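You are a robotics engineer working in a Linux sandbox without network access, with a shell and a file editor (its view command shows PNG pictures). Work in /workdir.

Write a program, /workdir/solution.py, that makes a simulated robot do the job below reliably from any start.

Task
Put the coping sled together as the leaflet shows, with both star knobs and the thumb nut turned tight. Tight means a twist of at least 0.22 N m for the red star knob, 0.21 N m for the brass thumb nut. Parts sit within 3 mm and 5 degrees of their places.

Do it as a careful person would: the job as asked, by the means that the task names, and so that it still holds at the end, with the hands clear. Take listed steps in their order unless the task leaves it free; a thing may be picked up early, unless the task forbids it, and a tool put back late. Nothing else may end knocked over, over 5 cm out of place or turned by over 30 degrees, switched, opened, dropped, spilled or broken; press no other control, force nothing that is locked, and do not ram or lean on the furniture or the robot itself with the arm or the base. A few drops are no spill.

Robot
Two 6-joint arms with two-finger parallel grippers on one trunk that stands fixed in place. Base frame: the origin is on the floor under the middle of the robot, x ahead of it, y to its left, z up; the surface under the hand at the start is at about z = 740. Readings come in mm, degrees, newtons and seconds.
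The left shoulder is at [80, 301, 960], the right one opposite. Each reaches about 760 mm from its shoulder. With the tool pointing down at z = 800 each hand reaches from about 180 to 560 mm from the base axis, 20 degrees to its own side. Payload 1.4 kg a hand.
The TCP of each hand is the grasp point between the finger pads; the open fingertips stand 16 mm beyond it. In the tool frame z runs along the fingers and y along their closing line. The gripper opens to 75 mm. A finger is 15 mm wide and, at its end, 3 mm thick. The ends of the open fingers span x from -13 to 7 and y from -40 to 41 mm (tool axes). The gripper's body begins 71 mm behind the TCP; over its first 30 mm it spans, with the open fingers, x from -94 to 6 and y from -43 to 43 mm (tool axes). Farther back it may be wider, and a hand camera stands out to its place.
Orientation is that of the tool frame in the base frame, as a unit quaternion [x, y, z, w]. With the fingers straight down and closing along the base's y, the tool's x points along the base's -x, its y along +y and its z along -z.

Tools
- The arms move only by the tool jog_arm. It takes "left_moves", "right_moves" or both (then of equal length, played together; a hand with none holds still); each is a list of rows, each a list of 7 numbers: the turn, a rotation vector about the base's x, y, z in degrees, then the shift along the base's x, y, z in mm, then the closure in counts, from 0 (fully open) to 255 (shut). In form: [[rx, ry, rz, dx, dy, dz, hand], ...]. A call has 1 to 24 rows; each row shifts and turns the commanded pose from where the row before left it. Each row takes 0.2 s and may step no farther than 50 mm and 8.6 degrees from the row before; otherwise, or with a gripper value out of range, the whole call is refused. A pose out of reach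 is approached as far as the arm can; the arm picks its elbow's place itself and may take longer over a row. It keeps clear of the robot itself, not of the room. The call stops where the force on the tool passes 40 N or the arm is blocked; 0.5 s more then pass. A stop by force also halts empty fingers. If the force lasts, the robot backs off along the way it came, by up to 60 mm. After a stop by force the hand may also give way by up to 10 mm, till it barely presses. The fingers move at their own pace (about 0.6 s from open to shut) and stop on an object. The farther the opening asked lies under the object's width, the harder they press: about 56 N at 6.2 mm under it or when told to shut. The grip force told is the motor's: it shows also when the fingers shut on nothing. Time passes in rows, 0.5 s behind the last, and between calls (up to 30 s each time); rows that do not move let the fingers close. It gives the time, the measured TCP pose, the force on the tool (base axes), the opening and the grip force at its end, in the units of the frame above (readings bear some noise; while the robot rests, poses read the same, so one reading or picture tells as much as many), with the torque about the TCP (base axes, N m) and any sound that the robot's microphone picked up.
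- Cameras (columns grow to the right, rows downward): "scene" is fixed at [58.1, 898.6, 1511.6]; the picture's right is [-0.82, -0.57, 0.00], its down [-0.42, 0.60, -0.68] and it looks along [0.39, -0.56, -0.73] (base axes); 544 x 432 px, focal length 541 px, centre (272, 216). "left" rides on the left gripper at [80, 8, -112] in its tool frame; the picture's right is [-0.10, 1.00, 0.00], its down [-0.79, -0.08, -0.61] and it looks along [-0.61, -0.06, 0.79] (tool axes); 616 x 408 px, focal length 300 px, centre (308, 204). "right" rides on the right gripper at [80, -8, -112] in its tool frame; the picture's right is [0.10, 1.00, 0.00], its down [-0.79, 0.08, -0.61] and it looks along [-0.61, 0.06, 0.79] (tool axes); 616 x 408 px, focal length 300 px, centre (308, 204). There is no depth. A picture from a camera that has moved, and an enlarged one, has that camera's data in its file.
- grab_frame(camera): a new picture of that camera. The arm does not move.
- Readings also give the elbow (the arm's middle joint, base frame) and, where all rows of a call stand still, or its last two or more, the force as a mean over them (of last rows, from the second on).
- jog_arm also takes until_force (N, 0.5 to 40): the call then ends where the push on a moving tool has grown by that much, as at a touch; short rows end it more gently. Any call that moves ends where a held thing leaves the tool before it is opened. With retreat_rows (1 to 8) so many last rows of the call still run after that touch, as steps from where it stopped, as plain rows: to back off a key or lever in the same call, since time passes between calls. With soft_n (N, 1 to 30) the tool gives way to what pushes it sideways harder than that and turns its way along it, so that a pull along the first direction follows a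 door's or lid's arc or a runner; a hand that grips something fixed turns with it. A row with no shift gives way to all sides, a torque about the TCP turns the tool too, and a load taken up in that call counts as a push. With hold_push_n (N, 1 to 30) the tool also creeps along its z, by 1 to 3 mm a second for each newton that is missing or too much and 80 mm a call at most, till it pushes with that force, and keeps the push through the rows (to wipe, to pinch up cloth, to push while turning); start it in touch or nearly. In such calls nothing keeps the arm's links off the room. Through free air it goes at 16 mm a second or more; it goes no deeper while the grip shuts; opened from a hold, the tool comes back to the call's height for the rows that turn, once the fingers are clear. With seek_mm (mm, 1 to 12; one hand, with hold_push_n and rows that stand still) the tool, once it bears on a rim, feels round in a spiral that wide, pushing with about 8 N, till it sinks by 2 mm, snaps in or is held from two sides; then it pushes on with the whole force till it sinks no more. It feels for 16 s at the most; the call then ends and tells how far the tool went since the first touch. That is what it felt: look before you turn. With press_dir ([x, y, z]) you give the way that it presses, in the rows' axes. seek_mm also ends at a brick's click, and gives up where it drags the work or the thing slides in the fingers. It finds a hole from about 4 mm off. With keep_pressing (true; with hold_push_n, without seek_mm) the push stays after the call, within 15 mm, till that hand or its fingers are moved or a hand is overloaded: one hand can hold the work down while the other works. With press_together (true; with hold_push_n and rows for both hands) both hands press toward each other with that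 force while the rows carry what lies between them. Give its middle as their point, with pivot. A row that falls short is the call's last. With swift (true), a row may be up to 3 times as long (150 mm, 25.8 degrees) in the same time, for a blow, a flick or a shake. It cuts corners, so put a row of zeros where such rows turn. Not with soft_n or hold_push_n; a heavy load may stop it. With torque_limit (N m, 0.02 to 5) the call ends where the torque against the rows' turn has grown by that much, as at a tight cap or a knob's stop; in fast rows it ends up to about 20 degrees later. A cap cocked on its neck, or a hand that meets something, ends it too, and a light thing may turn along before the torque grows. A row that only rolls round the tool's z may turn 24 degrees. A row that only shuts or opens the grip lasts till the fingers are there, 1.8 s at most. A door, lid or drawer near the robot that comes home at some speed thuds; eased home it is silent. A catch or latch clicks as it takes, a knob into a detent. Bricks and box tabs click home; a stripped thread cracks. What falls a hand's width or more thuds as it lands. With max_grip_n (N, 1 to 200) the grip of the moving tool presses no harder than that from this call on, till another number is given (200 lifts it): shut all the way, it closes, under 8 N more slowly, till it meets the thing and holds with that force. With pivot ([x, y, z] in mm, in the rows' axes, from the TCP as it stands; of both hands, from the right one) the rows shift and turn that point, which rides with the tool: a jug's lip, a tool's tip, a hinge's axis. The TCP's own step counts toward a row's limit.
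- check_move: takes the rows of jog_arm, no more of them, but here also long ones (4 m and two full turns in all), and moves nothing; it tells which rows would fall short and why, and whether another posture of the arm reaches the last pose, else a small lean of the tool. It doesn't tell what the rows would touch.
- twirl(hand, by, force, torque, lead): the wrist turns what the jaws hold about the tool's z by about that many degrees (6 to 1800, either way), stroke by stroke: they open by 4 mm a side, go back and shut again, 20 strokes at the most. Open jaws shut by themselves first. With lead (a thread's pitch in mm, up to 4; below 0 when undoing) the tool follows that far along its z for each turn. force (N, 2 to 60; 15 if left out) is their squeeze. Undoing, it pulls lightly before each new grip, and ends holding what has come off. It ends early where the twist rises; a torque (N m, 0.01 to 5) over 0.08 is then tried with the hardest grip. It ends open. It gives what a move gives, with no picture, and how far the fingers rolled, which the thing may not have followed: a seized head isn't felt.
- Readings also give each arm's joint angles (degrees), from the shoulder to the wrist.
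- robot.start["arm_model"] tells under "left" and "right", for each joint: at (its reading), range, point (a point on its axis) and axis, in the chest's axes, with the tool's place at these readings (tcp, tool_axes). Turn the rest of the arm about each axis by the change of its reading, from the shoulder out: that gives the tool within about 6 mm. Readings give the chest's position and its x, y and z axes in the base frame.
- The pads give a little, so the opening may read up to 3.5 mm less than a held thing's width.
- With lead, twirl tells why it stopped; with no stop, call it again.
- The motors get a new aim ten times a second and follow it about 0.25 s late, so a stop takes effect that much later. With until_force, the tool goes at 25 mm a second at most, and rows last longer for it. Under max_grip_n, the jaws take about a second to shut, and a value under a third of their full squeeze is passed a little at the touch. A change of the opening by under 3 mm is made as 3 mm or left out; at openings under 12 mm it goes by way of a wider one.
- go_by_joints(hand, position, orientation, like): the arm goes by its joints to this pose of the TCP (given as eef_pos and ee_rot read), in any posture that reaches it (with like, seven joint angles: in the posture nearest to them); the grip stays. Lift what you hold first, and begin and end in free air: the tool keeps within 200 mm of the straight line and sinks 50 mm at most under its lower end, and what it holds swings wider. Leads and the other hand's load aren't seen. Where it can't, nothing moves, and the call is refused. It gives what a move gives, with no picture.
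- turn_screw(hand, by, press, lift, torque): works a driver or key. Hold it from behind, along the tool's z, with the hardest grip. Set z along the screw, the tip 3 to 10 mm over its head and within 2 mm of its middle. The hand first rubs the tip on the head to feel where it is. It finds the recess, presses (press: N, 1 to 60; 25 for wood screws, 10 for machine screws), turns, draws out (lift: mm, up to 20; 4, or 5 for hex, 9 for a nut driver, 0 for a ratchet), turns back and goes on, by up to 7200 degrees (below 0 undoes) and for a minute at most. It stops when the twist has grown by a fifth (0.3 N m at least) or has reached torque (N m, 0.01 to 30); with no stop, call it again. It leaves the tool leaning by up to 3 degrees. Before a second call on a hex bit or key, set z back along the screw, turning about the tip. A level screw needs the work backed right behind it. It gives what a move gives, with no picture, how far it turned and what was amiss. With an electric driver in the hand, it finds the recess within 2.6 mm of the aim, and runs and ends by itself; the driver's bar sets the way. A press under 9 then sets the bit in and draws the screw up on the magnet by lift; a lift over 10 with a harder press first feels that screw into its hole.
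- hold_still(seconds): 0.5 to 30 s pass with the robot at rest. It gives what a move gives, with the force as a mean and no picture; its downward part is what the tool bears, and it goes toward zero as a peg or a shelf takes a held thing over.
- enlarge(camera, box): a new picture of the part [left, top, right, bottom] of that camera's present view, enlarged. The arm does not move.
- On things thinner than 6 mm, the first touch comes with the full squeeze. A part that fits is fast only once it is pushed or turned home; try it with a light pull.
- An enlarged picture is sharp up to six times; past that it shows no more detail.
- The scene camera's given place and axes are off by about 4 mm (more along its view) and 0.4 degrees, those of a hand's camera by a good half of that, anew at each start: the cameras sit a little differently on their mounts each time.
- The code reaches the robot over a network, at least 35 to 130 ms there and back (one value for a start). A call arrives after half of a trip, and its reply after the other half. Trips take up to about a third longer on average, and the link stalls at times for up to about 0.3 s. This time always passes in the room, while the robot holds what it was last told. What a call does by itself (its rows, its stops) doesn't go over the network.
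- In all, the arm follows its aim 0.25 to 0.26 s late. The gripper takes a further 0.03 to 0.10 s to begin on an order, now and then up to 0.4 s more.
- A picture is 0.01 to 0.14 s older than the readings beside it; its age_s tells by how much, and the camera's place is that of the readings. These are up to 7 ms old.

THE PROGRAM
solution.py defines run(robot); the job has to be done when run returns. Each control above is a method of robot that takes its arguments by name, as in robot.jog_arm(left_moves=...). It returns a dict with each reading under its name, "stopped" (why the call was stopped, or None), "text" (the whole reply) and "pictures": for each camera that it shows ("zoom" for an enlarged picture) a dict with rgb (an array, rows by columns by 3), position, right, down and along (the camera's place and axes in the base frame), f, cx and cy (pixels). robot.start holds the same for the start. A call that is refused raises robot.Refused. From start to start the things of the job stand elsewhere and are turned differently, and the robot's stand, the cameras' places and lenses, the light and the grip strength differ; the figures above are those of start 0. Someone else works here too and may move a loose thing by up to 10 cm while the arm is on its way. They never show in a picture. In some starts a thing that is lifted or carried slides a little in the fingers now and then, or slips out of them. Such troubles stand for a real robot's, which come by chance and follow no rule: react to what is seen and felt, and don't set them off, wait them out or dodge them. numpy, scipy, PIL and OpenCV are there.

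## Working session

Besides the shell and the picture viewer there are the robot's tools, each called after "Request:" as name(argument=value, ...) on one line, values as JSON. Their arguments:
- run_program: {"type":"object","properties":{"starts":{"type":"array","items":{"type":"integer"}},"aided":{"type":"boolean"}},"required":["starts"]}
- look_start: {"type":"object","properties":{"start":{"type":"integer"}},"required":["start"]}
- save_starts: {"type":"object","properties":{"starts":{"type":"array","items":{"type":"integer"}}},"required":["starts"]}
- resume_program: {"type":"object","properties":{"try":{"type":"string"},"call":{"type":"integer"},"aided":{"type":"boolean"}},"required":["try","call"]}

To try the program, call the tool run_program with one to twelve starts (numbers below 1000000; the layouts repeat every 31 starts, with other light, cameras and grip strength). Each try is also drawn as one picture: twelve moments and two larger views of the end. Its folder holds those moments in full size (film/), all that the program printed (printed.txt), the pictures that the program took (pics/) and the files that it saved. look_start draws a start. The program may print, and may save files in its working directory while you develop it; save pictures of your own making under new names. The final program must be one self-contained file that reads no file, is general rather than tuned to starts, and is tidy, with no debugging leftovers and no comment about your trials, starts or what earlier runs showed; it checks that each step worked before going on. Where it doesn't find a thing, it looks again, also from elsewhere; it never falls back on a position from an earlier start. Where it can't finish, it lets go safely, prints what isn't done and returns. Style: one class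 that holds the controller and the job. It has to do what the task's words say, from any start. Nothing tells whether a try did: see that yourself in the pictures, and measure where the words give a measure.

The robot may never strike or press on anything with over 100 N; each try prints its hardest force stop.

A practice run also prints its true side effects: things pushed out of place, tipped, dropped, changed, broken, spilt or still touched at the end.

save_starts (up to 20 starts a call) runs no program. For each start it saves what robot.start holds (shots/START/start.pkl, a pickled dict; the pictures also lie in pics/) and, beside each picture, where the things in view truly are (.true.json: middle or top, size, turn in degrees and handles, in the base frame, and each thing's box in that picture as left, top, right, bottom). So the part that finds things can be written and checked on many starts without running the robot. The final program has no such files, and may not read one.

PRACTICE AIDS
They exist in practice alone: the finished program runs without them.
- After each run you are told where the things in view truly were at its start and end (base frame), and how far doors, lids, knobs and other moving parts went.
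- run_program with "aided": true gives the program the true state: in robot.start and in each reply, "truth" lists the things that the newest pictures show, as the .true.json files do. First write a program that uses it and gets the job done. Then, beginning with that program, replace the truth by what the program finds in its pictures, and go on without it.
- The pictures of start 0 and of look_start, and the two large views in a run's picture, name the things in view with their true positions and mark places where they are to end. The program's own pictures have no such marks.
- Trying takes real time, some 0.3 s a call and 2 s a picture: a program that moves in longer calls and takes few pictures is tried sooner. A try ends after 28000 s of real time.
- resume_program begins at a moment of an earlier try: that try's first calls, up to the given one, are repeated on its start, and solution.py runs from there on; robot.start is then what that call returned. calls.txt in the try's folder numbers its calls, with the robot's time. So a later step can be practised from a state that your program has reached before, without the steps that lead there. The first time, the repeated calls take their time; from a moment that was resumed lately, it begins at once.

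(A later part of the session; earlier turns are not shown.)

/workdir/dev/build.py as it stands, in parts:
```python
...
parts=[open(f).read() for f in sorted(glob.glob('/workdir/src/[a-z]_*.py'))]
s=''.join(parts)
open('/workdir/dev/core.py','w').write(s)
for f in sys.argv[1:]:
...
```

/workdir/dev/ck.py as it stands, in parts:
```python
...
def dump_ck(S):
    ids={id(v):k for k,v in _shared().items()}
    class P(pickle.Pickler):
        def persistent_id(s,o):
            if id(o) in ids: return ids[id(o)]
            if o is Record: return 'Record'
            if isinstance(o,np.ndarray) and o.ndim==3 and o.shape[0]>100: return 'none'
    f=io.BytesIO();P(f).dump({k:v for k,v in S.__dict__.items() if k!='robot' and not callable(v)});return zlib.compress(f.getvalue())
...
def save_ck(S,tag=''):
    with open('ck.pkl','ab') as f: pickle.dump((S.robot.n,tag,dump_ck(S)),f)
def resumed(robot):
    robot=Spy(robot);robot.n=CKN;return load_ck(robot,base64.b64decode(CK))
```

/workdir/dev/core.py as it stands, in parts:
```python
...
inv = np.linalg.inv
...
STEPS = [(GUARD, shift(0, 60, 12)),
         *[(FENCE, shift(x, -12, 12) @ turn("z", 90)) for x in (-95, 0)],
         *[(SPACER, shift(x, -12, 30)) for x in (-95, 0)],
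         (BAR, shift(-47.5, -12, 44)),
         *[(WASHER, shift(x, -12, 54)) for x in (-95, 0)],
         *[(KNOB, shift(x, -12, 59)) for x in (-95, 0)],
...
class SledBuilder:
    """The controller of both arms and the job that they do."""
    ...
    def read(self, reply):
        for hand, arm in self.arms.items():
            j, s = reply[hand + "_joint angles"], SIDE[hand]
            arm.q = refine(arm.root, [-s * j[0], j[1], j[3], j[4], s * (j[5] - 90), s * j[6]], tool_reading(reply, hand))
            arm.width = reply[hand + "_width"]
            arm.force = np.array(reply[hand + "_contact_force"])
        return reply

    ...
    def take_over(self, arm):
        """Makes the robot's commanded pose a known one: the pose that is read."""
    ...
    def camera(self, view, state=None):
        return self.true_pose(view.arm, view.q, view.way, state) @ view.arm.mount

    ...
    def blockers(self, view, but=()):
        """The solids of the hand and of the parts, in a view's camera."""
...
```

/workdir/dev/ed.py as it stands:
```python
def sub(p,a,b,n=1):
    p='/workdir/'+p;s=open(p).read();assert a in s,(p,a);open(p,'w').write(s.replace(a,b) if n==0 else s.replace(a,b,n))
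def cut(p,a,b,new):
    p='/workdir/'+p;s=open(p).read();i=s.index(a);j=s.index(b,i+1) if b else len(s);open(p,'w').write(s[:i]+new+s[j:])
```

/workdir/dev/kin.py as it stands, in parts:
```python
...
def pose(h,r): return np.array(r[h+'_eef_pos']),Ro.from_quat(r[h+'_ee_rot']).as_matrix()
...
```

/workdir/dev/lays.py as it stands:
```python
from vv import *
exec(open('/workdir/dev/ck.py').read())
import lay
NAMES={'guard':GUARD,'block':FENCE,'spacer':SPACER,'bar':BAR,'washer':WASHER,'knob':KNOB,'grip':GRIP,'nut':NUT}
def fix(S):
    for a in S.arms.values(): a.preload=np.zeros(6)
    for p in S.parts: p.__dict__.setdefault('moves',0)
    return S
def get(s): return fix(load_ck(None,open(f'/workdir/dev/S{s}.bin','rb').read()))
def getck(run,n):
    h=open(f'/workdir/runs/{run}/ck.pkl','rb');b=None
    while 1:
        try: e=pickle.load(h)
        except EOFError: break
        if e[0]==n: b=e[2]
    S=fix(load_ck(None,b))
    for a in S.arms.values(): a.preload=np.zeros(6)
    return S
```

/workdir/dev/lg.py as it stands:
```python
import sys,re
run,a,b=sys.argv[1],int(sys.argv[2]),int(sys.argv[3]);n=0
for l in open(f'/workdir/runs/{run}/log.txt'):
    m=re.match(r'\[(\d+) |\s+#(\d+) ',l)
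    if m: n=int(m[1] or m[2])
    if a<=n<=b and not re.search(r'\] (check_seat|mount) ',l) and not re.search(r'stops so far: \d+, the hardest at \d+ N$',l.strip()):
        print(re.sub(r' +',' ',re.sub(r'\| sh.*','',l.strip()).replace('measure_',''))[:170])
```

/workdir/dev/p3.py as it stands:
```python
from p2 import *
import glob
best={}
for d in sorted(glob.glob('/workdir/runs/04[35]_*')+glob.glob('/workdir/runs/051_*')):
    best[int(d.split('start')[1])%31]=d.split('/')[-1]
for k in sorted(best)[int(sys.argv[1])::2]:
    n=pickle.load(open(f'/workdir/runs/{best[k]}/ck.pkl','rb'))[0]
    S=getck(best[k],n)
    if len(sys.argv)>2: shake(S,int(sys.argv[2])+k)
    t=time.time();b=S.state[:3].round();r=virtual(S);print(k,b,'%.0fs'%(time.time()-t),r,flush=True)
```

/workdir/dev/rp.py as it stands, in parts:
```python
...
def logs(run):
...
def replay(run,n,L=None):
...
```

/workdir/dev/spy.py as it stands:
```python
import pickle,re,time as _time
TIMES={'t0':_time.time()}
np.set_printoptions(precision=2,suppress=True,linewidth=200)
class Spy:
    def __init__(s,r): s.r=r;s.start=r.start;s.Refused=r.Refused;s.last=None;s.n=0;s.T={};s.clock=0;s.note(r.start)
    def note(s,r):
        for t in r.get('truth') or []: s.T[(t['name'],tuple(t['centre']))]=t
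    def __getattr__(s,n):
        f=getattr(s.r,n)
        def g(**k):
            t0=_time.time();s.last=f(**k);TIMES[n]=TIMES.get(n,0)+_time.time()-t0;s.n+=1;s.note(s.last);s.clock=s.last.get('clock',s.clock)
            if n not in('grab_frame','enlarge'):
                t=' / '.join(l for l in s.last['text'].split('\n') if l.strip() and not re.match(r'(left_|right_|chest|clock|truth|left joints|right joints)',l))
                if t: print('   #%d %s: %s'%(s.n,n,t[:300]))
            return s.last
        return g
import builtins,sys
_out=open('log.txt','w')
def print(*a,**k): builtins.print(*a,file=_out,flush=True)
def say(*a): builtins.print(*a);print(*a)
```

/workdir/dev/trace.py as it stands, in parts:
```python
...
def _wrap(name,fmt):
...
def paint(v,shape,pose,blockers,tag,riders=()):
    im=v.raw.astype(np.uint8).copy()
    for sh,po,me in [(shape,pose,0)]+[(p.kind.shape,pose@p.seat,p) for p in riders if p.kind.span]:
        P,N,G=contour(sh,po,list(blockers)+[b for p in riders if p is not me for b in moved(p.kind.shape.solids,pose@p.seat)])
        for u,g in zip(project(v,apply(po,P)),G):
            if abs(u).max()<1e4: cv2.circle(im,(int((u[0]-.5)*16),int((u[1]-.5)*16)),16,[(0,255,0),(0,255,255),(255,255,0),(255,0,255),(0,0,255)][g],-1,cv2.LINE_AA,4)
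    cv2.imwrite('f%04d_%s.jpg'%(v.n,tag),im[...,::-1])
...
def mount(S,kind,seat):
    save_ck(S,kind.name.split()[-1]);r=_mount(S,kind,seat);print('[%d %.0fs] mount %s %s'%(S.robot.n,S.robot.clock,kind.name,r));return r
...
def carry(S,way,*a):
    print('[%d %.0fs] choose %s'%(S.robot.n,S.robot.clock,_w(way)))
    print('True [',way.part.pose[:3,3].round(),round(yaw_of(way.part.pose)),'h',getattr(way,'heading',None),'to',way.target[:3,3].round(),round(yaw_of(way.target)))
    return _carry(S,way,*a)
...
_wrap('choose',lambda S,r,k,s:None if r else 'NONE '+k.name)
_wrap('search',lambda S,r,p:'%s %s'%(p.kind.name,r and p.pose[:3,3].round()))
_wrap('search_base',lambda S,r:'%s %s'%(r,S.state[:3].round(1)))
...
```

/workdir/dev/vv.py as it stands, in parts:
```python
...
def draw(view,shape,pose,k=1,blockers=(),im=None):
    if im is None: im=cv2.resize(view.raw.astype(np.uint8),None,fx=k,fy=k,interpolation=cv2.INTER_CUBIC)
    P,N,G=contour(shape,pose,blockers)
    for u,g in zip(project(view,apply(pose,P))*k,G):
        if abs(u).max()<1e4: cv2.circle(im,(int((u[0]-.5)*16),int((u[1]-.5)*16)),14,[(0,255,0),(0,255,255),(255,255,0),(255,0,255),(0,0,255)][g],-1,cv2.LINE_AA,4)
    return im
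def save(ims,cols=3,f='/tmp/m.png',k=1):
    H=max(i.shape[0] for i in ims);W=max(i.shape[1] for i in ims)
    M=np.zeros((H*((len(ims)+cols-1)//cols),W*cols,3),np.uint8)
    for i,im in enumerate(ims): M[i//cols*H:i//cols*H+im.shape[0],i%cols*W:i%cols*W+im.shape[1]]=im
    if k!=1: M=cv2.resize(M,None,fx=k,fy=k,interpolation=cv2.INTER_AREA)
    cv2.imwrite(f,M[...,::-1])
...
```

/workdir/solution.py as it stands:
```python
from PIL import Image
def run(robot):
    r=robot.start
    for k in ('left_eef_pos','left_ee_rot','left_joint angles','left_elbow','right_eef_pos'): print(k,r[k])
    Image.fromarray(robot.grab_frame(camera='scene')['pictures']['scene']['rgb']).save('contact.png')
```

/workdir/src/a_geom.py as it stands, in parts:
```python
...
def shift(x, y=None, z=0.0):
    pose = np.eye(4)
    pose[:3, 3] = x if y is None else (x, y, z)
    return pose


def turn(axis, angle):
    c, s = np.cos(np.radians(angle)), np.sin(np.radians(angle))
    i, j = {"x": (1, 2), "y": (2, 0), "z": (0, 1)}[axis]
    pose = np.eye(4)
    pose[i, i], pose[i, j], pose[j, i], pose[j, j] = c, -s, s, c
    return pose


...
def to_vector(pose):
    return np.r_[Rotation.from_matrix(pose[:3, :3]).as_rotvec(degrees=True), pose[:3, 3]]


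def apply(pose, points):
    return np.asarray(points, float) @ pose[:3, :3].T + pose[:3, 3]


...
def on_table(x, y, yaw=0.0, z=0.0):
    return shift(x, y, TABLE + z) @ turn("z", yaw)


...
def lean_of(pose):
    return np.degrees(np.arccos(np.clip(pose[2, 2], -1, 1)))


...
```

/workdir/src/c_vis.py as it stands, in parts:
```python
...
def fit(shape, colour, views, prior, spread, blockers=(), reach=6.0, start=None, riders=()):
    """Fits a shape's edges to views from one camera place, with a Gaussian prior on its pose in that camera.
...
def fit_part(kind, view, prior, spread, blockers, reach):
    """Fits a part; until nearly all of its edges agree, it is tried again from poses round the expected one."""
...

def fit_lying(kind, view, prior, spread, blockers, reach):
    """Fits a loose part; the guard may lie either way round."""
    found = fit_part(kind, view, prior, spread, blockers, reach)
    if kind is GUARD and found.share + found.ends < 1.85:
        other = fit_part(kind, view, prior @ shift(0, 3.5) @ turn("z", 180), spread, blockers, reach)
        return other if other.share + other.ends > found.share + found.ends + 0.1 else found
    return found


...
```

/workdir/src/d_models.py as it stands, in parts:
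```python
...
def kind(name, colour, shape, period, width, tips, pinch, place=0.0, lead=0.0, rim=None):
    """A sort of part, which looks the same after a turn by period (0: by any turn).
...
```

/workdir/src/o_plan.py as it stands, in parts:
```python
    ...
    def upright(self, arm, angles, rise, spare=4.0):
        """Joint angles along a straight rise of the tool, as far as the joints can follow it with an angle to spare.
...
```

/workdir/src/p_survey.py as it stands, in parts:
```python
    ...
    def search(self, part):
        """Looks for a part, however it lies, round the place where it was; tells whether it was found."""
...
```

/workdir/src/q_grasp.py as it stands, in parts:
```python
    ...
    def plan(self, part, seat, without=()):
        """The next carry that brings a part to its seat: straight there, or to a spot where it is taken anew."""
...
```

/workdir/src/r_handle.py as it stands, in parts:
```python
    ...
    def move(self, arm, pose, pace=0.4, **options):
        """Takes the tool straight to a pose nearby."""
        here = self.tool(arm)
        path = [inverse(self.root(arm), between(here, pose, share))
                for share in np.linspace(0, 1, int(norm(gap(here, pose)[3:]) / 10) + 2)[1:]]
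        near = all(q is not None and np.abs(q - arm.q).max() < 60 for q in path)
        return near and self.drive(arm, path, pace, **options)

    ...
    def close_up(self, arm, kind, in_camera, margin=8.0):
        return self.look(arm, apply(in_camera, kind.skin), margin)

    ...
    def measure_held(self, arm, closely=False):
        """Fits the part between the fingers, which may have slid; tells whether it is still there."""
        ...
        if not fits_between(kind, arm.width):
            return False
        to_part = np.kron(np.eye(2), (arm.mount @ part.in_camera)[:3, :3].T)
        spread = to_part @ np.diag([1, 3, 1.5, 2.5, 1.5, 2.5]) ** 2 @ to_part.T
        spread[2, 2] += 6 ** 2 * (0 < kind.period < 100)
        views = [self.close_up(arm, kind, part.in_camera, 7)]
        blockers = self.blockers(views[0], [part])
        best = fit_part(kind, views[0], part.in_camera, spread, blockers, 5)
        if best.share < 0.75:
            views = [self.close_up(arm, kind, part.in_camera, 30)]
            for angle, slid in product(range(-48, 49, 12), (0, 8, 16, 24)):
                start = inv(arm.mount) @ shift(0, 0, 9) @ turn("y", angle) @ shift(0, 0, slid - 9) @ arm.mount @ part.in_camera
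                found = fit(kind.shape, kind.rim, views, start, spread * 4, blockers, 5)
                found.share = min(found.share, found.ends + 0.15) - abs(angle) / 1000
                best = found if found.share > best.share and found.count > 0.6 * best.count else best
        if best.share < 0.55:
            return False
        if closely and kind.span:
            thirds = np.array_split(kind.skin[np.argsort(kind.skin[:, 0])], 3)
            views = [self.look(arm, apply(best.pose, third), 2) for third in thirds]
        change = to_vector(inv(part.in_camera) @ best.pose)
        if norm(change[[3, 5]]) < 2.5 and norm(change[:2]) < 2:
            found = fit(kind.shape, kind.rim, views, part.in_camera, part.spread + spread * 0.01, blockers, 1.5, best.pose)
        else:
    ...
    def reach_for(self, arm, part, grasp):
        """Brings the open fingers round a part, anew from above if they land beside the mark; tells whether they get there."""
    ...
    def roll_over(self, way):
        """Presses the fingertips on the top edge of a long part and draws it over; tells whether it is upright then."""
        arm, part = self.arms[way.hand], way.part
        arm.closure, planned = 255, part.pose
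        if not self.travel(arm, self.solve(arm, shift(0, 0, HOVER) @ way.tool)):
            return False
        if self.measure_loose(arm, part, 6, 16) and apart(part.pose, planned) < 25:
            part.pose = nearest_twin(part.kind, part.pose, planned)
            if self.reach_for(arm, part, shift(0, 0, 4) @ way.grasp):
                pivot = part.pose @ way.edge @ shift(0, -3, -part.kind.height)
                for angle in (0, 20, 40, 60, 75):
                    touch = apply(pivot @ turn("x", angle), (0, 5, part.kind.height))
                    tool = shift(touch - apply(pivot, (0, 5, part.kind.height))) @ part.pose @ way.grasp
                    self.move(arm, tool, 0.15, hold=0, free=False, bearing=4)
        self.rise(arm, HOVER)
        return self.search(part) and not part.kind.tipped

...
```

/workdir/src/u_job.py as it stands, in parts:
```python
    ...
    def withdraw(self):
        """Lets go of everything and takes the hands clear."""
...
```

```bash
cd /workdir; cat dev/build.py; python3 - <<'E'
import sys;sys.path.insert(0,'/workdir/dev')
from ed import *
sub('dev/trace.py',"""_wrap('search',lambda S,r,p:'%s %s'%(p.kind.name,r and p.pose[:3,3].round()))""","""_wrap('search',lambda S,r,p:'%s rest %d %s'%(p.kind.name,p.kind.upright.rests.index(p.kind),r and '%s lean %.0f'%(p.pose[:3,3].round(),lean_of(p.pose))))
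_rc=SledBuilder.recognise
def recognise(S,v,k,st):
    global paint
    pt=paint;paint=lambda *a:0;f=_rc(S,v,k,st);paint=pt
    print('      rec %d rest %d sure %.2f %s lean %.0f'%(v.n,k.upright.rests.index(k),f.sure,f.pose[:3,3].round(),lean_of(f.pose)))
    if f.sure>.6: paint(v,k.shape,inv(S.camera(v))@f.pose,(),'rec%d'%k.upright.rests.index(k))
    return f
SledBuilder.recognise=recognise
_wrap('roll_over',lambda S,r,w:str(r))
_wrap('plan_release',lambda S,r,a:'None' if r is None else '%s tilt %.0f lean %.0f'%(r[:3,3].round(),180-lean_of(r),lean_of(r@a.mount@a.held.in_camera@a.held.kind.frame)))""")
E
cat > dev/t27.py <<'E'
import traceback
def run(robot):
    S=resumed(robot);S.read(S.robot.hold_still(seconds=.5));S.steps=STEPS[sum(p.mounted for p in S.parts):]
    for arm in S.arms.values(): S.take_over(arm)
    try:
        for i in (0,3,8,10,11):
            if S.parts[i].pose is not None: S.search(S.parts[i])
        save_ck(S,'found')
        while S.steps and S.mount(*S.steps[0]): S.steps.pop(0)
    except Exception: say(traceback.format_exc())
    S.withdraw()
    say('mounted',sum(p.mounted for p in S.parts),'left',len(S.steps),'cpu',round(_time.process_time()))
E
python3 dev/build.py dev/spy.py dev/ck.py dev/trace.py dev/t27.py 059_start0:160 && python3 -m py_compile solution.py && echo built
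```

```text
import sys,glob,pickle,base64
parts=[open(f).read() for f in sorted(glob.glob('/workdir/src/[a-z]_*.py'))]
s=''.join(parts)
open('/workdir/dev/core.py','w').write(s)
for f in sys.argv[1:]:
    if ':' in f:
        run,n=f.split(':');h=open(f'/workdir/runs/{run}/ck.pkl','rb');b=None
        while 1:
            try: e=pickle.load(h)
            except EOFError: break
            if e[0]==int(n): b=e[2]
        s+='\n\nCKN=%s\nCK=%r\n'%(n,base64.b64encode(b))
    else: s+='\n\n'+open(f).read()
open('/workdir/solution.py','w').write(s)
built
```

Request:
resume_program(try="059_start0", call=160)

```text
start 0: the program ran to its end; ended at 2106 s after 1251 calls; force stops 0; side effects: none; picture: runs/061_start0/film.png
truly, at the start (base frame, mm): green sled base middle [435.0, 268.0, 787.0], turned -92.0 degrees; cherry fence block middle [485.0, 508.0, 749.0], turned -10.0 degrees; black spacer middle [454.0, -141.0, 747.0], turned 162.0 degrees; thick steel washer middle [412.0, 23.0, 759.0], turned -86.0 degrees; cherry fence block middle [351.0, 458.0, 749.0], turned -98.0 degrees; black spacer middle [376.0, 94.0, 747.0], turned 131.0 degrees; thick steel washer middle [417.0, -37.0, 759.0], turned -86.0 degrees; blue clamp bar middle [371.0, 634.0, 745.0], turned -143.0 degrees; walnut grip middle [292.0, 158.0, 775.0], turned 109.0 degrees; orange chip guard middle [623.0, 531.0, 761.0], turned -170.0 degrees; red star knob middle [317.0, 285.0, 752.0], turned -7.0 degrees; red star knob middle [490.0, 84.0, 752.0], turned 45.0 degrees; leaflet middle [665.0, 239.0, 873.0], turned -88.0 degrees; peg board middle [414.0, -7.0, 751.0], turned -86.0 degrees
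truly, at the end (base frame, mm): green sled base middle [439.0, 269.0, 787.0], turned -92.0 degrees; cherry fence block middle [427.0, 269.0, 761.0], turned -93.0 degrees; thick steel washer middle [431.0, 364.0, 796.0], turned 4.0 degrees; cherry fence block middle [431.0, 364.0, 761.0], turned -92.0 degrees; black spacer middle [427.0, 270.0, 777.0], turned -47.0 degrees; thick steel washer middle [427.0, 269.0, 796.0], turned -72.0 degrees; blue clamp bar middle [429.0, 317.0, 789.0], turned -93.0 degrees; walnut grip middle [416.0, 191.0, 787.0], turned 13.0 degrees; orange chip guard middle [501.0, 266.0, 773.0], turned -92.0 degrees; red star knob middle [427.0, 269.0, 811.0], turned -141.0 degrees; red star knob middle [431.0, 364.0, 811.0], turned 157.0 degrees; brass thumb nut middle [416.0, 192.0, 830.0], turned 108.0 degrees; red rosette middle [215.0, -710.0, 753.0], turned 180.0 degrees; notched maple strip middle [145.0, -730.0, 749.0], turned -90.0 degrees; notched maple strip middle [100.0, -730.0, 749.0], turned -90.0 degrees; notched maple strip middle [55.0, -730.0, 749.0], turned -89.0 degrees
mounted 12 left 0 cpu 204
```

```bash
cd /workdir; grep -E "search|choose|roll_over|put_by|plan_release|look_round|mount |take False|review|stopped|#" runs/061_start0/log.txt | cut -c1-130; cut -c1-250 /tmp/p3_0.txt | tail -n +7; ls -l --time-style=full-iso runs/061_start0/log.txt runs/061_start0/solution.py solution.py
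```

```text
[169 252s] search chip guard rest 1 [419. 574. 740.] lean 0
[172 264s] search spacer rest 1 [ 346. -133.  740.] lean 0
[175 268s] search star knob rest 1 [ 373. -231.  740.] lean 0
[178 274s] search walnut grip rest 1 [ 465. -242.  740.] lean 0
[181 278s] search thumb nut rest 2 [342. -45. 740.] lean 0
[181 278s] choose guard l t99 c3.3 relay
[197 309s] search chip guard rest 1 [417. 575. 740.] lean 0
[197 309s] roll_over False
[197 309s] choose guard l t99 c4.9 relay
[213 337s] search chip guard rest 0 [404. 581. 740.] lean 0
[213 337s] roll_over True
[213 337s] choose guard l t15 c2.9
[266 379s] mount chip guard True
[266 379s] choose block l t15 c2.7
[306 416s] mount fence block True
[306 416s] choose block l t25k42 c14.2
[357 461s] mount fence block True
[357 461s] choose spacer r t15 c8.5 relay
[378 494s] choose spacer l t15 c2.6
[428 541s] mount spacer True
[428 541s] choose spacer l t45 c15.1 relay
[439 554s] plan_release [298. 550. 756.] tilt 30 lean 14
[449 574s] search spacer rest 0 [300. 548. 740.] lean 0
[449 574s] put_by 
[449 574s] choose spacer l t15 c2.7
[481 603s] mount spacer True
[481 603s] choose bar l t15 c2.4
[522 640s] mount clamp bar True
[522 640s] choose washer l t15 c2.6
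[553 674s] mount washer True
[553 674s] choose washer l t15 c2.6
[583 702s] mount washer True
[583 702s] choose knob r t15 c5.8 relay
[596 717s] plan_release [ 387. -204.  764.] tilt 30 lean 3
[605 732s] search star knob rest 0 [ 389. -207.  740.] lean 0
[605 732s] put_by 
[605 732s] choose knob l t35 c7.9
[830 1127s] mount star knob True
[830 1127s] choose NONE star knob
[880 1223s] search star knob rest 1 [ 574. -272.  740.] lean 0
[880 1223s] look_round True [439. 269. 267.] 
[880 1223s] choose knob r t15 c5.9 relay
[891 1237s] plan_release [ 319. -115.  764.] tilt 35 lean 2
[900 1255s] search star knob rest 0 [ 318. -110.  740.] lean 0
[900 1255s] put_by 
[900 1255s] choose knob l t15 c2.4
   #982 jog_arm: stopped in row 5 (left hand): the torque grew by the amount asked; the commanded pose is now the measured one
[1121 1648s] mount star knob True
[1121 1648s] choose grip r t-25 c11.7 relay
[1134 1663s] plan_release [ 428. -112.  791.] tilt 60 lean 7
[1143 1678s] search walnut grip rest 0 [ 433. -110.  740.] lean 0
[1143 1678s] put_by 
[1143 1678s] choose grip l t25 c4.5
[1185 1724s] mount walnut grip True
[1185 1724s] choose nut l t50 c14.8 relay
[1196 1736s] plan_release [340. 544. 762.] tilt 35 lean 4
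[1206 1754s] search thumb nut rest 0 [337. 547. 740.] lean 0
[1206 1754s] put_by 
[1206 1754s] choose nut l t15 c2.4
[1408 2100s] mount thumb nut True
12 [441.  92.  99.] 64s SLIDE(-20,0,-0) | gu:l15*:17 gu:l15:4 bl:l15:3 bl:l35:9 sp:l15:3 sp:r35:12 ba:l15:2 wa:r15:3 wa:r25:8 kn:r15:3(r15/210) kn:r25:8(l15/210) gr:r15*:8 gr:l15:2 nu:r15*:8 nu:l15:2(l15/210)
14 [535. 158. 270.] 53s SLIDE(-40,60,0) | gu:l35k42:18 bl:l15:3 bl:l15:3 sp:l25:4 sp:l25:5 ba:l15:2 wa:l25:4 wa:l35:7 kn:l15:2(l15/210) kn:r15*:8 kn:l15:2(l15/210) gr:r25*:12 gr:l15:3 nu:l25:4(l15/216)
-rw-r--r-- 1 agent agent  39200 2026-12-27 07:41:43.673683098 +0000 runs/061_start0/log.txt
-rw-r--r-- 1 agent agent 154073 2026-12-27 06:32:18.249194943 +0000 runs/061_start0/solution.py
-rw-r--r-- 1 agent agent 154073 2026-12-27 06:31:46.687519099 +0000 solution.py
```

```bash
cd /workdir; python3 - <<'E'
import glob,os,time
for r in ['061_start0']+[d.split('/')[-1] for d in sorted(glob.glob('runs/057_*'))]+[d.split('/')[-1] for d in sorted(glob.glob('runs/055_*'))]:
    F=sorted(glob.glob(f'runs/{r}/f*.jpg'));t=lambda f:time.strftime('%H:%M',time.gmtime(os.path.getmtime(f)))
    print(r,t(f'runs/{r}/solution.py'),[(f.split('/')[-1][1:5],t(f)) for f in F[::len(F)//5]],t(f'runs/{r}/log.txt'))
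E
uptime; ps aux --sort=-%cpu | head -5
```

```text
061_start0 06:32 [('0169', '06:36'), ('0364', '06:42'), ('0553', '06:48'), ('0846', '07:07'), ('1121', '07:24'), ('1406', '07:41')] 07:41
057_start161 04:26 [('0006', '04:27'), ('0159', '04:36'), ('0390', '04:44'), ('0737', '05:06'), ('1053', '05:27')] 05:32
057_start163 04:26 [('0011', '04:27'), ('0109', '04:34'), ('0275', '04:40'), ('0446', '04:47'), ('0791', '05:15'), ('1069', '05:33')] 05:33
057_start165 04:26 [('0011', '04:27'), ('0140', '04:36'), ('0377', '04:45'), ('0560', '04:51'), ('0906', '05:14'), ('1276', '05:40')] 05:41
057_start166 04:25 [('0006', '04:26'), ('0125', '04:34'), ('0288', '04:43'), ('0442', '04:48'), ('0780', '05:12')] 05:35
057_start168 04:26 [('0009', '04:28'), ('0118', '04:35'), ('0301', '04:42'), ('0458', '04:48'), ('0860', '05:20')] 05:38
057_start169 04:26 [('0006', '04:27'), ('0037', '04:29'), ('0141', '04:36'), ('0245', '04:40'), ('0332', '04:46'), ('0405', '04:51')] 04:51
057_start198 04:26 [('0006', '04:27'), ('0118', '04:35'), ('0302', '04:41'), ('0509', '04:52'), ('0853', '05:19')] 05:36
057_start47 04:26 [('0011', '04:27'), ('0036', '04:27'), ('0090', '04:37'), ('0115', '04:37'), ('0149', '04:39')] 04:46
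057_start48 04:25 [('0006', '04:26'), ('0112', '04:34'), ('0281', '04:41'), ('0532', '04:58'), ('0857', '05:22'), ('1141', '05:40')] 05:40
057_start49 04:26 [('0006', '04:27'), ('0096', '04:35'), ('0278', '04:41'), ('0474', '04:52'), ('0838', '05:21'), ('1110', '05:37')] 05:37
057_start50 04:25 [('0011', '04:26'), ('0198', '04:37'), ('0448', '04:45'), ('0707', '04:58'), ('0968', '05:14'), ('1411', '05:47')] 05:47
057_start51 04:25 [('0011', '04:26'), ('0122', '04:35'), ('0295', '04:42'), ('0448', '04:48'), ('0794', '05:16'), ('1101', '05:38')] 05:38
055_start159 02:59 [('0011', '03:01'), ('0106', '03:05'), ('0274', '03:09'), ('0432', '03:15'), ('0798', '03:40'), ('1084', '03:59')] 03:59
055_start16 03:00 [('0011', '03:01'), ('0111', '03:07'), ('0210', '03:09'), ('0439', '03:16'), ('0684', '03:25'), ('1082', '03:48')] 03:48
055_start164 02:59 [('0011', '03:00'), ('0141', '03:06'), ('0324', '03:11'), ('0506', '03:17'), ('0917', '03:47'), ('1190', '04:04')] 04:04
055_start167 02:59 [('0006', '03:00'), ('0135', '03:05'), ('0339', '03:11'), ('0531', '03:18'), ('0954', '03:50'), ('1239', '04:06')] 04:06
055_start17 02:59 [('0006', '03:01'), ('0104', '03:04'), ('0256', '03:09'), ('0448', '03:17'), ('0799', '03:41'), ('1091', '04:00')] 04:01
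055_start18 02:59 [('0006', '03:00'), ('0088', '03:04'), ('0256', '03:09'), ('0430', '03:16'), ('0763', '03:41'), ('1080', '04:03')] 04:03
055_start19 02:59 [('0011', '03:01'), ('0131', '03:06'), ('0321', '03:12'), ('0479', '03:16'), ('0809', '03:38'), ('1175', '04:04')] 04:04
055_start20 02:59 [('0011', '03:00'), ('0135', '03:05'), ('0314', '03:11'), ('0483', '03:16'), ('0844', '03:41'), ('1177', '04:03')] 04:04
 07:43:27 up 16:58,  0 users,  load average: 0.00, 0.01, 0.00
USER       PID %CPU %MEM    VSZ   RSS TTY      STAT START   TIME COMMAND
root      2702  0.6  0.0      0     0 ?        I    Dec26   6:28 [kdamond.0]
root         1  0.6  0.3  68616 15096 ?        S<Ll Dec26   6:25 /process_api --firecracker-init --addr 0.0.0.0:2024 --max-ws-buffer-size 32768 --block-local-connections --log-vsock-port 5002 --control-vsock-port 5001 --listen-vsock-port 2024 --tcp-readiness-only --auth-required
root     13282  0.0  0.0      0     0 ?        I    06:32   0:01 [kworker/1:2-events]
```

```bash
cd /workdir; awk '/choose guard l t99 c3.3/,/roll_over True/' runs/061_start0/log.txt | cut -c1-170; sed -n '182,213p' runs/061_start0/calls.txt | tr '\n' ';'; (dev/py dev/p3.py 1 > /tmp/p3_1.txt 2>&1 &); ls runs/061_start0/f01[89]* runs/061_start0/f02[01]*
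```

```text
[181 278s] choose guard l t99 c3.3 relay
True [ [419. 574. 740.] -134 h None to [419. 574. 740.] -134
[184 292s] measure_loose sh 1.00/0.98 n 190 d [ 0.2  0.2 -0.2  0.   1.1  2. ]
[186 294s] measure_loose sh 1.00/0.99 n 186 d [ 0.   0.2 -0.  -0.2  1.1  1.9]
[188 295s] measure_loose sh 1.00/1.00 n 184 d [-0.   0.2 -0.   0.5  1.   2. ]
[188 295s] reach_for True calls 4 miss [-0.3  0.9  1. ]
      rec 197 rest 1 sure 1.05 [417. 575. 740.] lean 0
      rec 197 rest 0 sure 0.50 [426. 561. 752.] lean 1
[197 309s] search chip guard rest 1 [417. 575. 740.] lean 0
[197 309s] roll_over False
[197 309s] choose guard l t99 c4.9 relay
True [ [417. 575. 740.] -134 h None to [417. 575. 740.] -134
[199 320s] measure_loose sh 1.00/1.00 n 113 d [ 0.2 -0.1 -0.1 -0.5  0.4  2. ]
[201 322s] measure_loose sh 1.00/1.00 n 126 d [ 0.2  0.2 -0.1  0.2  0.7  2.2]
[203 324s] measure_loose sh 1.00/0.97 n 123 d [0.2 0.2 0.1 0.6 0.7 2.1]
[203 324s] reach_for True calls 4 miss [-0.9 -0.4 -2. ]
      rec 213 rest 1 sure 0.44 [395. 585. 742.] lean 6
      rec 213 rest 0 sure 1.07 [404. 581. 740.] lean 0
[213 337s] search chip guard rest 0 [404. 581. 740.] lean 0
[213 337s] roll_over True
182 289.3 s jog_arm;183 291.5 s jog_arm;184 291.6 s enlarge;185 293.5 s jog_arm;186 293.5 s enlarge;187 295.2 s jog_arm;188 295.2 s enlarge;189 296.4 s jog_arm;190 297.6 s jog_arm;191 299.0 s jog_arm;192 300.5 s jog_arm;193 302.3 s jog_arm;194 304.1 s jog_arm;195 308.9 s jog_arm;196 309.0 s grab_frame;197 312.2 s enlarge;198 320.0 s jog_arm;199 320.0 s enlarge;200 321.9 s jog_arm;201 321.9 s enlarge;202 323.6 s jog_arm;203 323.6 s enlarge;204 324.6 s jog_arm;205 326.0 s jog_arm;206 327.4 s jog_arm;207 329.0 s jog_arm;208 330.2 s jog_arm;209 331.8 s jog_arm;210 336.0 s jog_arm;211 336.8 s go_by_joints;212 336.8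 s grab_frame;213 337.4 s enlarge;runs/061_start0/f0180_nut.jpg
runs/061_start0/f0180_spacer.jpg
runs/061_start0/f0180_washer.jpg
runs/061_start0/f0181_rec2.jpg
runs/061_start0/f0184_guard.jpg
runs/061_start0/f0186_guard.jpg
runs/061_start0/f0188_guard.jpg
runs/061_start0/f0196_washer.jpg
runs/061_start0/f0197_rec1.jpg
runs/061_start0/f0199_guard.jpg
runs/061_start0/f0201_guard.jpg
runs/061_start0/f0203_guard.jpg
runs/061_start0/f0213_rec0.jpg
runs/061_start0/f0216_guard.jpg
runs/061_start0/f0218_guard.jpg
```

```bash
cd /workdir; python3 - <<'E'
import sys;sys.path.insert(0,'/workdir/dev')
from ed import *
sub('src/r_handle.py','''                    touch = apply(pivot @ turn("x", angle), (0, 5, part.kind.height))
                    tool = shift(touch - apply(pivot, (0, 5, part.kind.height))) @ part.pose @ way.grasp
                    self.move(arm, tool, 0.15, hold=0, free=False, bearing=4)
''','''                    step = apply(pivot @ turn("x", angle), touch) - apply(pivot, touch)
                    self.move(arm, shift(step - (0, 0, 3)) @ part.pose @ way.grasp, 0.15, hold=0, free=False, bearing=5)
''')
sub('src/r_handle.py','''                pivot = part.pose @ way.edge @ shift(0, -3, -part.kind.height)
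''','''                pivot, touch = part.pose @ way.edge @ shift(0, -3, -part.kind.height), (0, 5, part.kind.height)
''')
sub('src/r_handle.py','self.reach_for(arm, part, shift(0, 0, 4) @ way.grasp)','self.reach_for(arm, part, shift(0, 0, 3) @ way.grasp)')
E
cat > dev/i3.py <<'E'
from rp import *
ims=[]
for run,n in (('057_start169',68),('058_start169',71),('045_start105',71),('057_start165',236),('045_start101',294)):
    L=logs(run)
    for m in [k for k in sorted(L) if n-1<=k<=n+1]:
        S,v=replay(run,m,L);a=v.arm
        if not a.held: continue
        p=a.held;p.spread=np.eye(6);b=p.in_camera.copy();S.close_up=S.look=lambda *k:v;t=time.time()
        _f=fit;best=[0]
        r=S.measure_held(a);d=to_vector(inv(a.mount@b)@a.mount@p.in_camera)
        f=fit(p.kind.shape,p.kind.rim,[v],p.in_camera,np.eye(6)*.01,S.blockers(v,[p]),1.5)
        print(run,m,p.kind.name,r,'w %.1f'%a.width,d.round(1),'%.2f/%.2f %.1fs'%(f.share,f.ends,time.time()-t))
        im=draw(v,p.kind.shape,p.in_camera,1,v.fingers);cv2.putText(im,'%s %d %s'%(run[-3:],m,r),(5,40),0,1.2,(255,255,255),3);ims.append(im)
save(ims,4,k=.6)
E
dev/py dev/i3.py
```

```text
057_start169 67 chip guard True w 4.8 [-0.9 -4.   2.3  1.   4.8 -8.6] 0.96/0.60 2.0s
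057_start169 68 chip guard True w 4.8 [ -1.   11.7  -3.2  -4.6  -2.4 -28.6] 0.64/0.75 2.0s
057_start169 69 chip guard True w 4.8 [ 0.1  0.5 -0.1 -0.2 -0.1 -0.3] 0.98/0.95 0.3s
058_start169 71 chip guard True w 4.9 [ -0.   16.   -0.3  -8.7   0.1 -19.7] 0.94/0.99 3.5s
058_start169 72 chip guard True w 4.9 [ -0.   15.9  -0.3  -8.7   0.1 -19.7] 0.94/0.99 3.2s
045_start105 71 chip guard False w 5.3 [-0.  0.  0. -0.  0.  0.] 0.05/0.31 2.2s
045_start105 72 chip guard False w 5.3 [-0.  0.  0. -0.  0.  0.] 0.10/0.19 2.7s
057_start165 236 fence block True w 25.1 [-0.4 44.7 -0.4 -9.9 -0.5 10.7] 1.00/0.72 2.4s
057_start165 237 fence block True w 25.1 [-0.3 44.   0.3 -9.4  0.  11.1] 1.00/0.73 2.5s
045_start101 294 washer False w 25.5 [ 0. -0. -0.  0. -0.  0.] 0.06/0.06 1.9s
```

View /tmp/m.png

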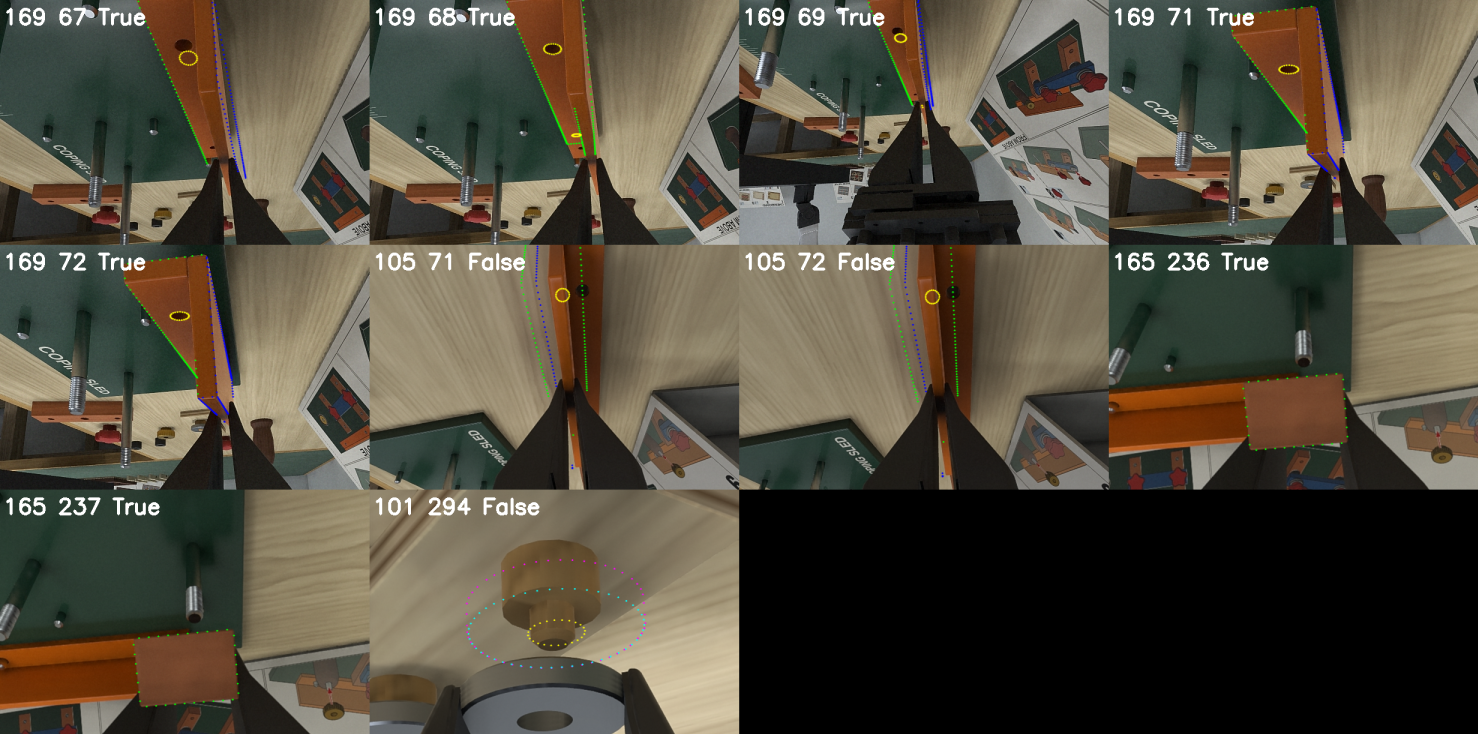

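```bash
cd /workdir; dev/py dev/lg.py 057_start169 52 110 | cut -c1-150 | head -50
```

```text
[54 118s] loose sh 1.00/1.00 n 165 d [ 0.3 -0.2 0. -2.1 -1.6 1.7]
[56 121s] loose sh 1.00/1.00 n 157 d [ 0.3 -0.4 0.1 -4.2 -1.9 1.7]
[58 123s] loose sh 1.00/1.00 n 154 d [ 0.3 -0.2 0.1 -3.6 -1.8 1.7]
[58 123s] reach_for True calls 4 miss [ 1.2 1.3 -1.9]
[60 124s] held True w 5.3 sh 1.00/1.00 n 69 d [-0. 0. 0.1 -1.5 -1.9 -0.6]
[65 126s] held True w 5.3 sh 1.00/1.00 n 126 d [ 0. -0.1 -0.1 0.1 -0. 0.1]
[65 126s] take True
[68 130s] held True w 4.8 sh 0.95/0.31 n 52 d [ 0.1 0.1 -0.1 -0.7 0.1 0.4]
[70 130s] misfit z24 [-1.4 -0.9 -2.1 -4.2 -9.4 -4.8] 
[73 134s] misfit z23 [ -1.7 0.6 -1.9 -5.1 -11.3 -7.3] 
[76 136s] misfit z23 [-0.3 1.4 -0.4 -4. -5.2 -6.2] 
[79 137s] misfit z23 [ 0. 1.5 -0.2 -3.6 -4.3 -5.8] 
[82 139s] misfit z23 [ 0. 1.6 -0.1 -3.6 -4.2 -6.2] 
[85 140s] misfit z23 [ 0.1 1.5 -0.4 -3.2 -4. -6.1] 
[88 142s] misfit z23 [ 0.1 1.6 -0.5 -3.6 -4.4 -6.5] 
[91 144s] misfit z23 [ 0.5 2.1 -0.2 -3.9 -3.2 -7.6] 
[94 145s] misfit z23 [ 1.1 1.8 -0.1 -1.8 1.7 -5.7] 
[97 147s] misfit z23 [ 1. 1.8 -0.3 -2.2 0.7 -6.2] 
[97 147s] aim 0.7437528278757805
[101 150s] misfit z24 [ 1.2 2. -0.3 -1.9 1.6 -5. ] 
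[102 154s] wiggle
[104 154s] misfit z24 [ 2.6 3.1 -0.2 -7.8 -0.2 -4.4] 
[104 154s] enter False
[105 156s] sink to 20 b0 got 15.5 [0.2 0.5 0.9 2.7]
[106 156s] held True w 4.6 sh 0.87/0.70 n 52 d [-0.1 0. 0. -0.4 0.1 0.4]
[108 156s] misfit z23 [-1.9 -1.4 -1.3 -1.2 -1.9 -8.2] 
```

```bash
cd /workdir; python3 - <<'E'
import sys;sys.path.insert(0,'/workdir/dev')
from ed import *
sub('src/r_handle.py','''        if best.share < 0.75:
''','''        if best.share < 0.75 or kind.span and best.holes < 0.5:
''')
sub('src/r_handle.py','''                best = found if found.share > best.share and found.count > 0.6 * best.count else best
''','''                if found.share + found.holes / 2 > best.share + best.holes / 2 and found.count > 0.6 * best.count:
                    best = found
''')
E
dev/py dev/i3.py; cat > dev/i4.py <<'E'
from rp import *
import re,collections
R=collections.defaultdict(list)
for d in sorted(glob.glob('/workdir/runs/057_*')):
    run=d.split('/')[-1];L=logs(run)
    for m in re.finditer(r'\[(\d+) \d+s\] measure_held',open(d+'/log.txt').read()):
        n=int(m[1])
        while n-1 in L and L[n-1]['pic']['f']>301 and int(m[1])-n<4: n-=1
        if n not in L: continue
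        S,v=replay(run,n,L);a=v.arm
        if not a.held or not a.held.kind.span: continue
        p=a.held;kind=p.kind;to_part=np.kron(np.eye(2),(a.mount@p.in_camera)[:3,:3].T);spread=to_part@np.diag([1,3,1.5,2.5,1.5,2.5])**2@to_part.T
        f=fit_part(kind,v,p.in_camera,spread,S.blockers(v,[p]),5);R[kind.name].append(f.holes)
        if f.holes<.6 or f.share<.75: print(run,n,kind.name,'%.2f %.2f %.2f'%(f.share,f.ends,f.holes))
for k,v in R.items(): print(k,len(v),np.percentile(v,[5,25,50]).round(2))
E
dev/py dev/i4.py
```

```text
057_start169 67 chip guard True w 4.8 [-0.9 -4.   2.3  1.   4.8 -8.6] 0.96/0.60 2.0s
057_start169 68 chip guard True w 4.8 [ -1.   11.7  -3.2  -4.6  -2.4 -28.6] 0.64/0.75 2.0s
057_start169 69 chip guard True w 4.8 [ 0.1  0.5 -0.1 -0.2 -0.1 -0.3] 0.98/0.95 0.3s
058_start169 71 chip guard True w 4.9 [ -0.   16.   -0.3  -8.7   0.1 -19.7] 0.94/0.99 3.2s
058_start169 72 chip guard True w 4.9 [ -0.   15.9  -0.3  -8.7   0.1 -19.7] 0.94/0.99 3.1s
045_start105 71 chip guard False w 5.3 [-0.  0.  0. -0.  0.  0.] 0.05/0.31 1.9s
045_start105 72 chip guard False w 5.3 [-0.  0.  0. -0.  0.  0.] 0.10/0.19 1.9s
057_start165 236 fence block True w 25.1 [-0.4 44.7 -0.4 -9.9 -0.5 10.7] 1.00/0.72 1.7s
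057_start165 237 fence block True w 25.1 [-0.3 44.   0.3 -9.4  0.  11.1] 1.00/0.73 1.7s
045_start101 294 washer False w 25.5 [ 0. -0. -0.  0. -0.  0.] 0.06/0.06 1.5s
057_start165 236 fence block 0.09 0.29 0.32
057_start165 239 fence block 0.05 0.16 0.25
057_start169 67 chip guard 0.01 0.22 0.48
057_start169 143 chip guard 0.87 0.63 0.54
057_start169 180 chip guard 0.89 0.59 0.54
057_start169 217 chip guard 0.91 0.77 0.57
057_start169 351 chip guard 0.48 0.77 0.29
057_start169 352 chip guard 0.48 0.78 0.54
057_start169 358 chip guard 0.47 0.75 0.54
057_start169 362 chip guard 0.47 0.74 0.61
chip guard 64 [0.54 0.86 0.89]
fence block 75 [0.92 0.97 0.97]
clamp bar 36 [0.78 0.9  0.94]
```

```bash
cd /workdir; python3 - <<'E'
import sys;sys.path.insert(0,'/workdir/dev')
from ed import *
cut('src/r_handle.py','        if best.share < 0.75 or kind.span','        if best.share < 0.55:','''        if best.share < 0.75 or kind.span and best.holes < 0.65:
            views = [self.close_up(arm, kind, part.in_camera, 30)]
            best = fit_slid(kind, views[0], best, part.in_camera, spread * 4, blockers)
''')
sub('src/c_vis.py','''def fit_lying(''','''def fit_slid(kind, view, first, held, spread, blockers):
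    """Improves on a first fit of a held part by supposing that it has slid along the fingers or swung between them."""
    tips, best = inv(view.arm.mount) @ shift(0, 0, 9), first
    for angles, slides in ((range(-48, 49, 12), (0, 8, 16, 24)), ((-6, -3, 3, 6), (-5, 0, 5))):
        for angle, slid in product(angles, slides):
            start = tips @ turn("y", angle) @ shift(0, 0, slid) @ inv(tips) @ held
            found = fit(kind.shape, kind.rim, [view], start, spread, blockers, 5)
            found.share = min(found.share, found.ends + 0.15) - abs(angle) / 1000
            if found.share + found.holes / 2 > best.share + best.holes / 2 and found.count > 0.6 * best.count:
                best = found
        held = best.pose
    return best


def fit_lying(''')
E
dev/py dev/i3.py
```

```text
057_start169 67 chip guard True w 4.8 [-0.9 -4.   2.3  1.   4.8 -8.6] 0.96/0.60 2.7s
057_start169 68 chip guard True w 4.8 [ -0.3   6.1  -1.2  -2.9  -0.3 -23.1] 1.00/1.00 3.1s
057_start169 69 chip guard True w 4.8 [ 0.1  0.5 -0.1 -0.2 -0.1 -0.3] 0.98/0.95 0.3s
058_start169 71 chip guard True w 4.9 [ -0.   16.   -0.3  -8.8   0.1 -19.6] 0.94/0.99 3.9s
058_start169 72 chip guard True w 4.9 [ -0.   15.9  -0.3  -8.7   0.1 -19.7] 0.94/0.99 3.8s
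045_start105 71 chip guard False w 5.3 [-0.  0.  0. -0.  0.  0.] 0.05/0.31 2.8s
045_start105 72 chip guard False w 5.3 [-0.  0.  0. -0.  0.  0.] 0.10/0.19 2.6s
057_start165 236 fence block True w 25.1 [ -0.4  45.9  -0.5 -10.7  -0.6  10. ] 1.00/0.77 2.3s
057_start165 237 fence block True w 25.1 [  0.1  47.6   2.2 -12.3   1.7   9.4] 0.97/1.00 2.4s
045_start101 294 washer False w 25.5 [ 0. -0. -0.  0. -0.  0.] 0.06/0.06 2.2s
```

```bash
cd /workdir; dev/py dev/lg.py 057_start47 51 135 | cut -c1-150 | head -50; sed -n '64,82p' runs/057_start47/calls.txt | tr '\n' ';'; sed -n '196,198p' runs/059_start3/calls.txt;  cut -c1-250 /tmp/p3_1.txt
```

```text
[51 93s] search_base True [483.6 -6.9 87.7]
[51 93s] slide_base True [483.6 -6.9 87.7] wanted [482. -5.] 88
[51 93s] plan_slide [-0. 0. 0.] 0 parts
[51 93s] choose guard l t35k15 c13.3
True [ [623. 275. 740.] 90 h 180 to [424. -5. 752.] 88
[56 124s] loose sh 1.00/1.00 n 126 d [-0.8 0.4 -0.3 0.4 0. 1.4]
[58 126s] loose sh 0.35/0.05 n 86 d [ 0.3 -0.1 0.1 0.7 -0.5 -2.4]
[60 130s] loose sh 0.45/0.23 n 78 d [ 0. -0. 0. 0. -1.5 0.3]
[60 130s] reach_for True calls 4 miss [ 1. 1.4 -0.5]
[62 134s] held True w 5.2 sh 0.99/0.99 n 114 d [0.9 0.5 0.3 0.9 3.3 0.6]
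[67 136s] held True w 5.2 sh 1.00/0.94 n 228 d [-0. -0.1 -0. -0. 0. -0. ]
[67 136s] take True
#68 jog_arm: stopped in row 8 (left hand): the held thing left the tool; the commanded pose is now the measured one
[77 160s] search chip guard False
[77 160s] choose NONE chip guard
[129 241s] look_round False [483. -7. 88.] clamp bar
[129 241s] choose guard l t15 c11.1 relay
True [ [570. 188. 743.] -90 h 0 to [530. 260. 740.] -90
64 135.8 s enlarge;65 135.9 s enlarge;66 136.0 s enlarge;67 136.0 s enlarge;68 139.8 s jog_arm;69 140.6 s go_by_joints;70 141.6 s jog_arm;71 143.3 s jog_arm;72 146.7 s jog_arm;73 146.7 s grab_frame;74 153.9 s jog_arm;75 153.9 s grab_frame;76 159.8 s jog_arm;77 159.8 s grab_frame;78 162.8 s jog_arm;79 166.5 s jog_arm;80 166.5 s grab_frame;81 168.3 s jog_arm;82 168.3 s grab_frame;196 301.8 s jog_arm
197 303.5 s jog_arm
198 308.3 s jog_arm
1 [433. 160. 327.] 49s | gu:l15:3 bl:l15:3 bl:l15:4 sp:l25:5 sp:r15*:8 sp:l15:3 ba:l15:2 wa:l15:3 wa:l15:3 kn:l15:3(l15/210) kn:r25*:10 kn:l15:2(l15/216) gr:l25:4 nu:l35:8(l15/210)
3 [456.  31.  83.] 48s | gu:l15*:11 gu:l15:3 bl:l25:9 bl:l5:8 sp:r15:3 sp:l25:4 ba:l15:5 wa:r15:3 wa:r25:7 kn:r15:3(r15/216) kn:r25:6(l15/210) gr:r15*:9 gr:l15:3 nu:l35:8(l15/216)
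5 [386. 151. 189.] 38s | gu:l15k42:12 bl:l15:3 bl:l5:7 sp:l15:3 sp:l35:9 ba:l15:3 wa:l15:2 wa:l15:3 kn:l15:2(l15/210) kn:r15*:8 kn:l15:2(l15/210) gr:r25:8 nu:r25:6(l15/216)
7 [454. 213. 267.] 44s | gu:l15:4 bl:l15:3 bl:l15:6 sp:l15:3 sp:l15:3 ba:l15:2 wa:l15:3 wa:l25:4 kn:r25*:10 kn:l15:2(l15/216) kn:r25*:10 kn:l15:2(l15/216) gr:l15:3 nu:l35:7(l15/216)
```

```bash
cd /workdir; cat > dev/mk.py <<'E'
"""mk.py RUN ckN viewN callN part x y : checkpoint patched from a logged view"""
from rp import *
from lays import getck,dump_ck
import lays,sys
run,c,n,call,i,x,y=sys.argv[1],*map(int,sys.argv[2:8])
S=getck(run,c);e=logs(run)[n];S.state,S.covariance=e['state'],e['cov'].astype(float)
for p,d in zip(S.parts,e['parts']): p.pose,p.mounted,p.seat=d['pose'],d['mounted'],d['seat']
S.parts[i].pose=on_table(x,y) if S.parts[i].pose is None else S.parts[i].pose;print(S.parts[i].pose[:3,3])
a=S.arms[e['h']];a.parked=False;a.closure=0
for b in S.arms.values(): b.parked=b is not a
pickle.dump((call,'made',dump_ck(S)),open(f'/workdir/runs/{run}/ck.pkl','ab'))
E
dev/py dev/mk.py 057_start47 51 73 73 0 570 188
cat > dev/t28.py <<'E'
import traceback
def run(robot):
    S=resumed(robot);S.read(S.robot.hold_still(seconds=.5));S.steps=STEPS[sum(p.mounted for p in S.parts):]
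    for arm in S.arms.values(): S.take_over(arm)
    try:
        if CKN==197:
            for i in (9,11):
                p=S.parts[i];S.search(p)
                for _ in range(5):
                    if p.pose is None or not p.kind.tipped: break
                    way=S.plan(p,None)
                    if way.cost==np.inf: say('no way');break
                    S.carry(way)
                say(p.kind.name,p.kind.tipped,p.pose is not None)
        else:
            S.search(S.parts[0]);say(S.mount(*S.steps[0]))
    except Exception: say(traceback.format_exc())
    S.withdraw()
E
python3 dev/build.py dev/spy.py dev/ck.py dev/trace.py dev/t28.py 057_start47:73 059_start3:197 && python3 - <<'E'
s=open('/workdir/solution.py').read()
s=s.replace('\nCKN=73\nCK=','\nCK73=').replace('\nCKN=197\nCK=','\nCK197=')
s+='''
_run=run
def run(robot):
    global CK,CKN
    CKN=197 if robot.start['clock']>250 else 73;CK=globals()['CK%d'%CKN];_run(robot)
'''
open('/workdir/solution.py','w').write(s)
E
python3 -m py_compile solution.py && echo built
```

```text
[552.29  90.43 740.  ]
built
```

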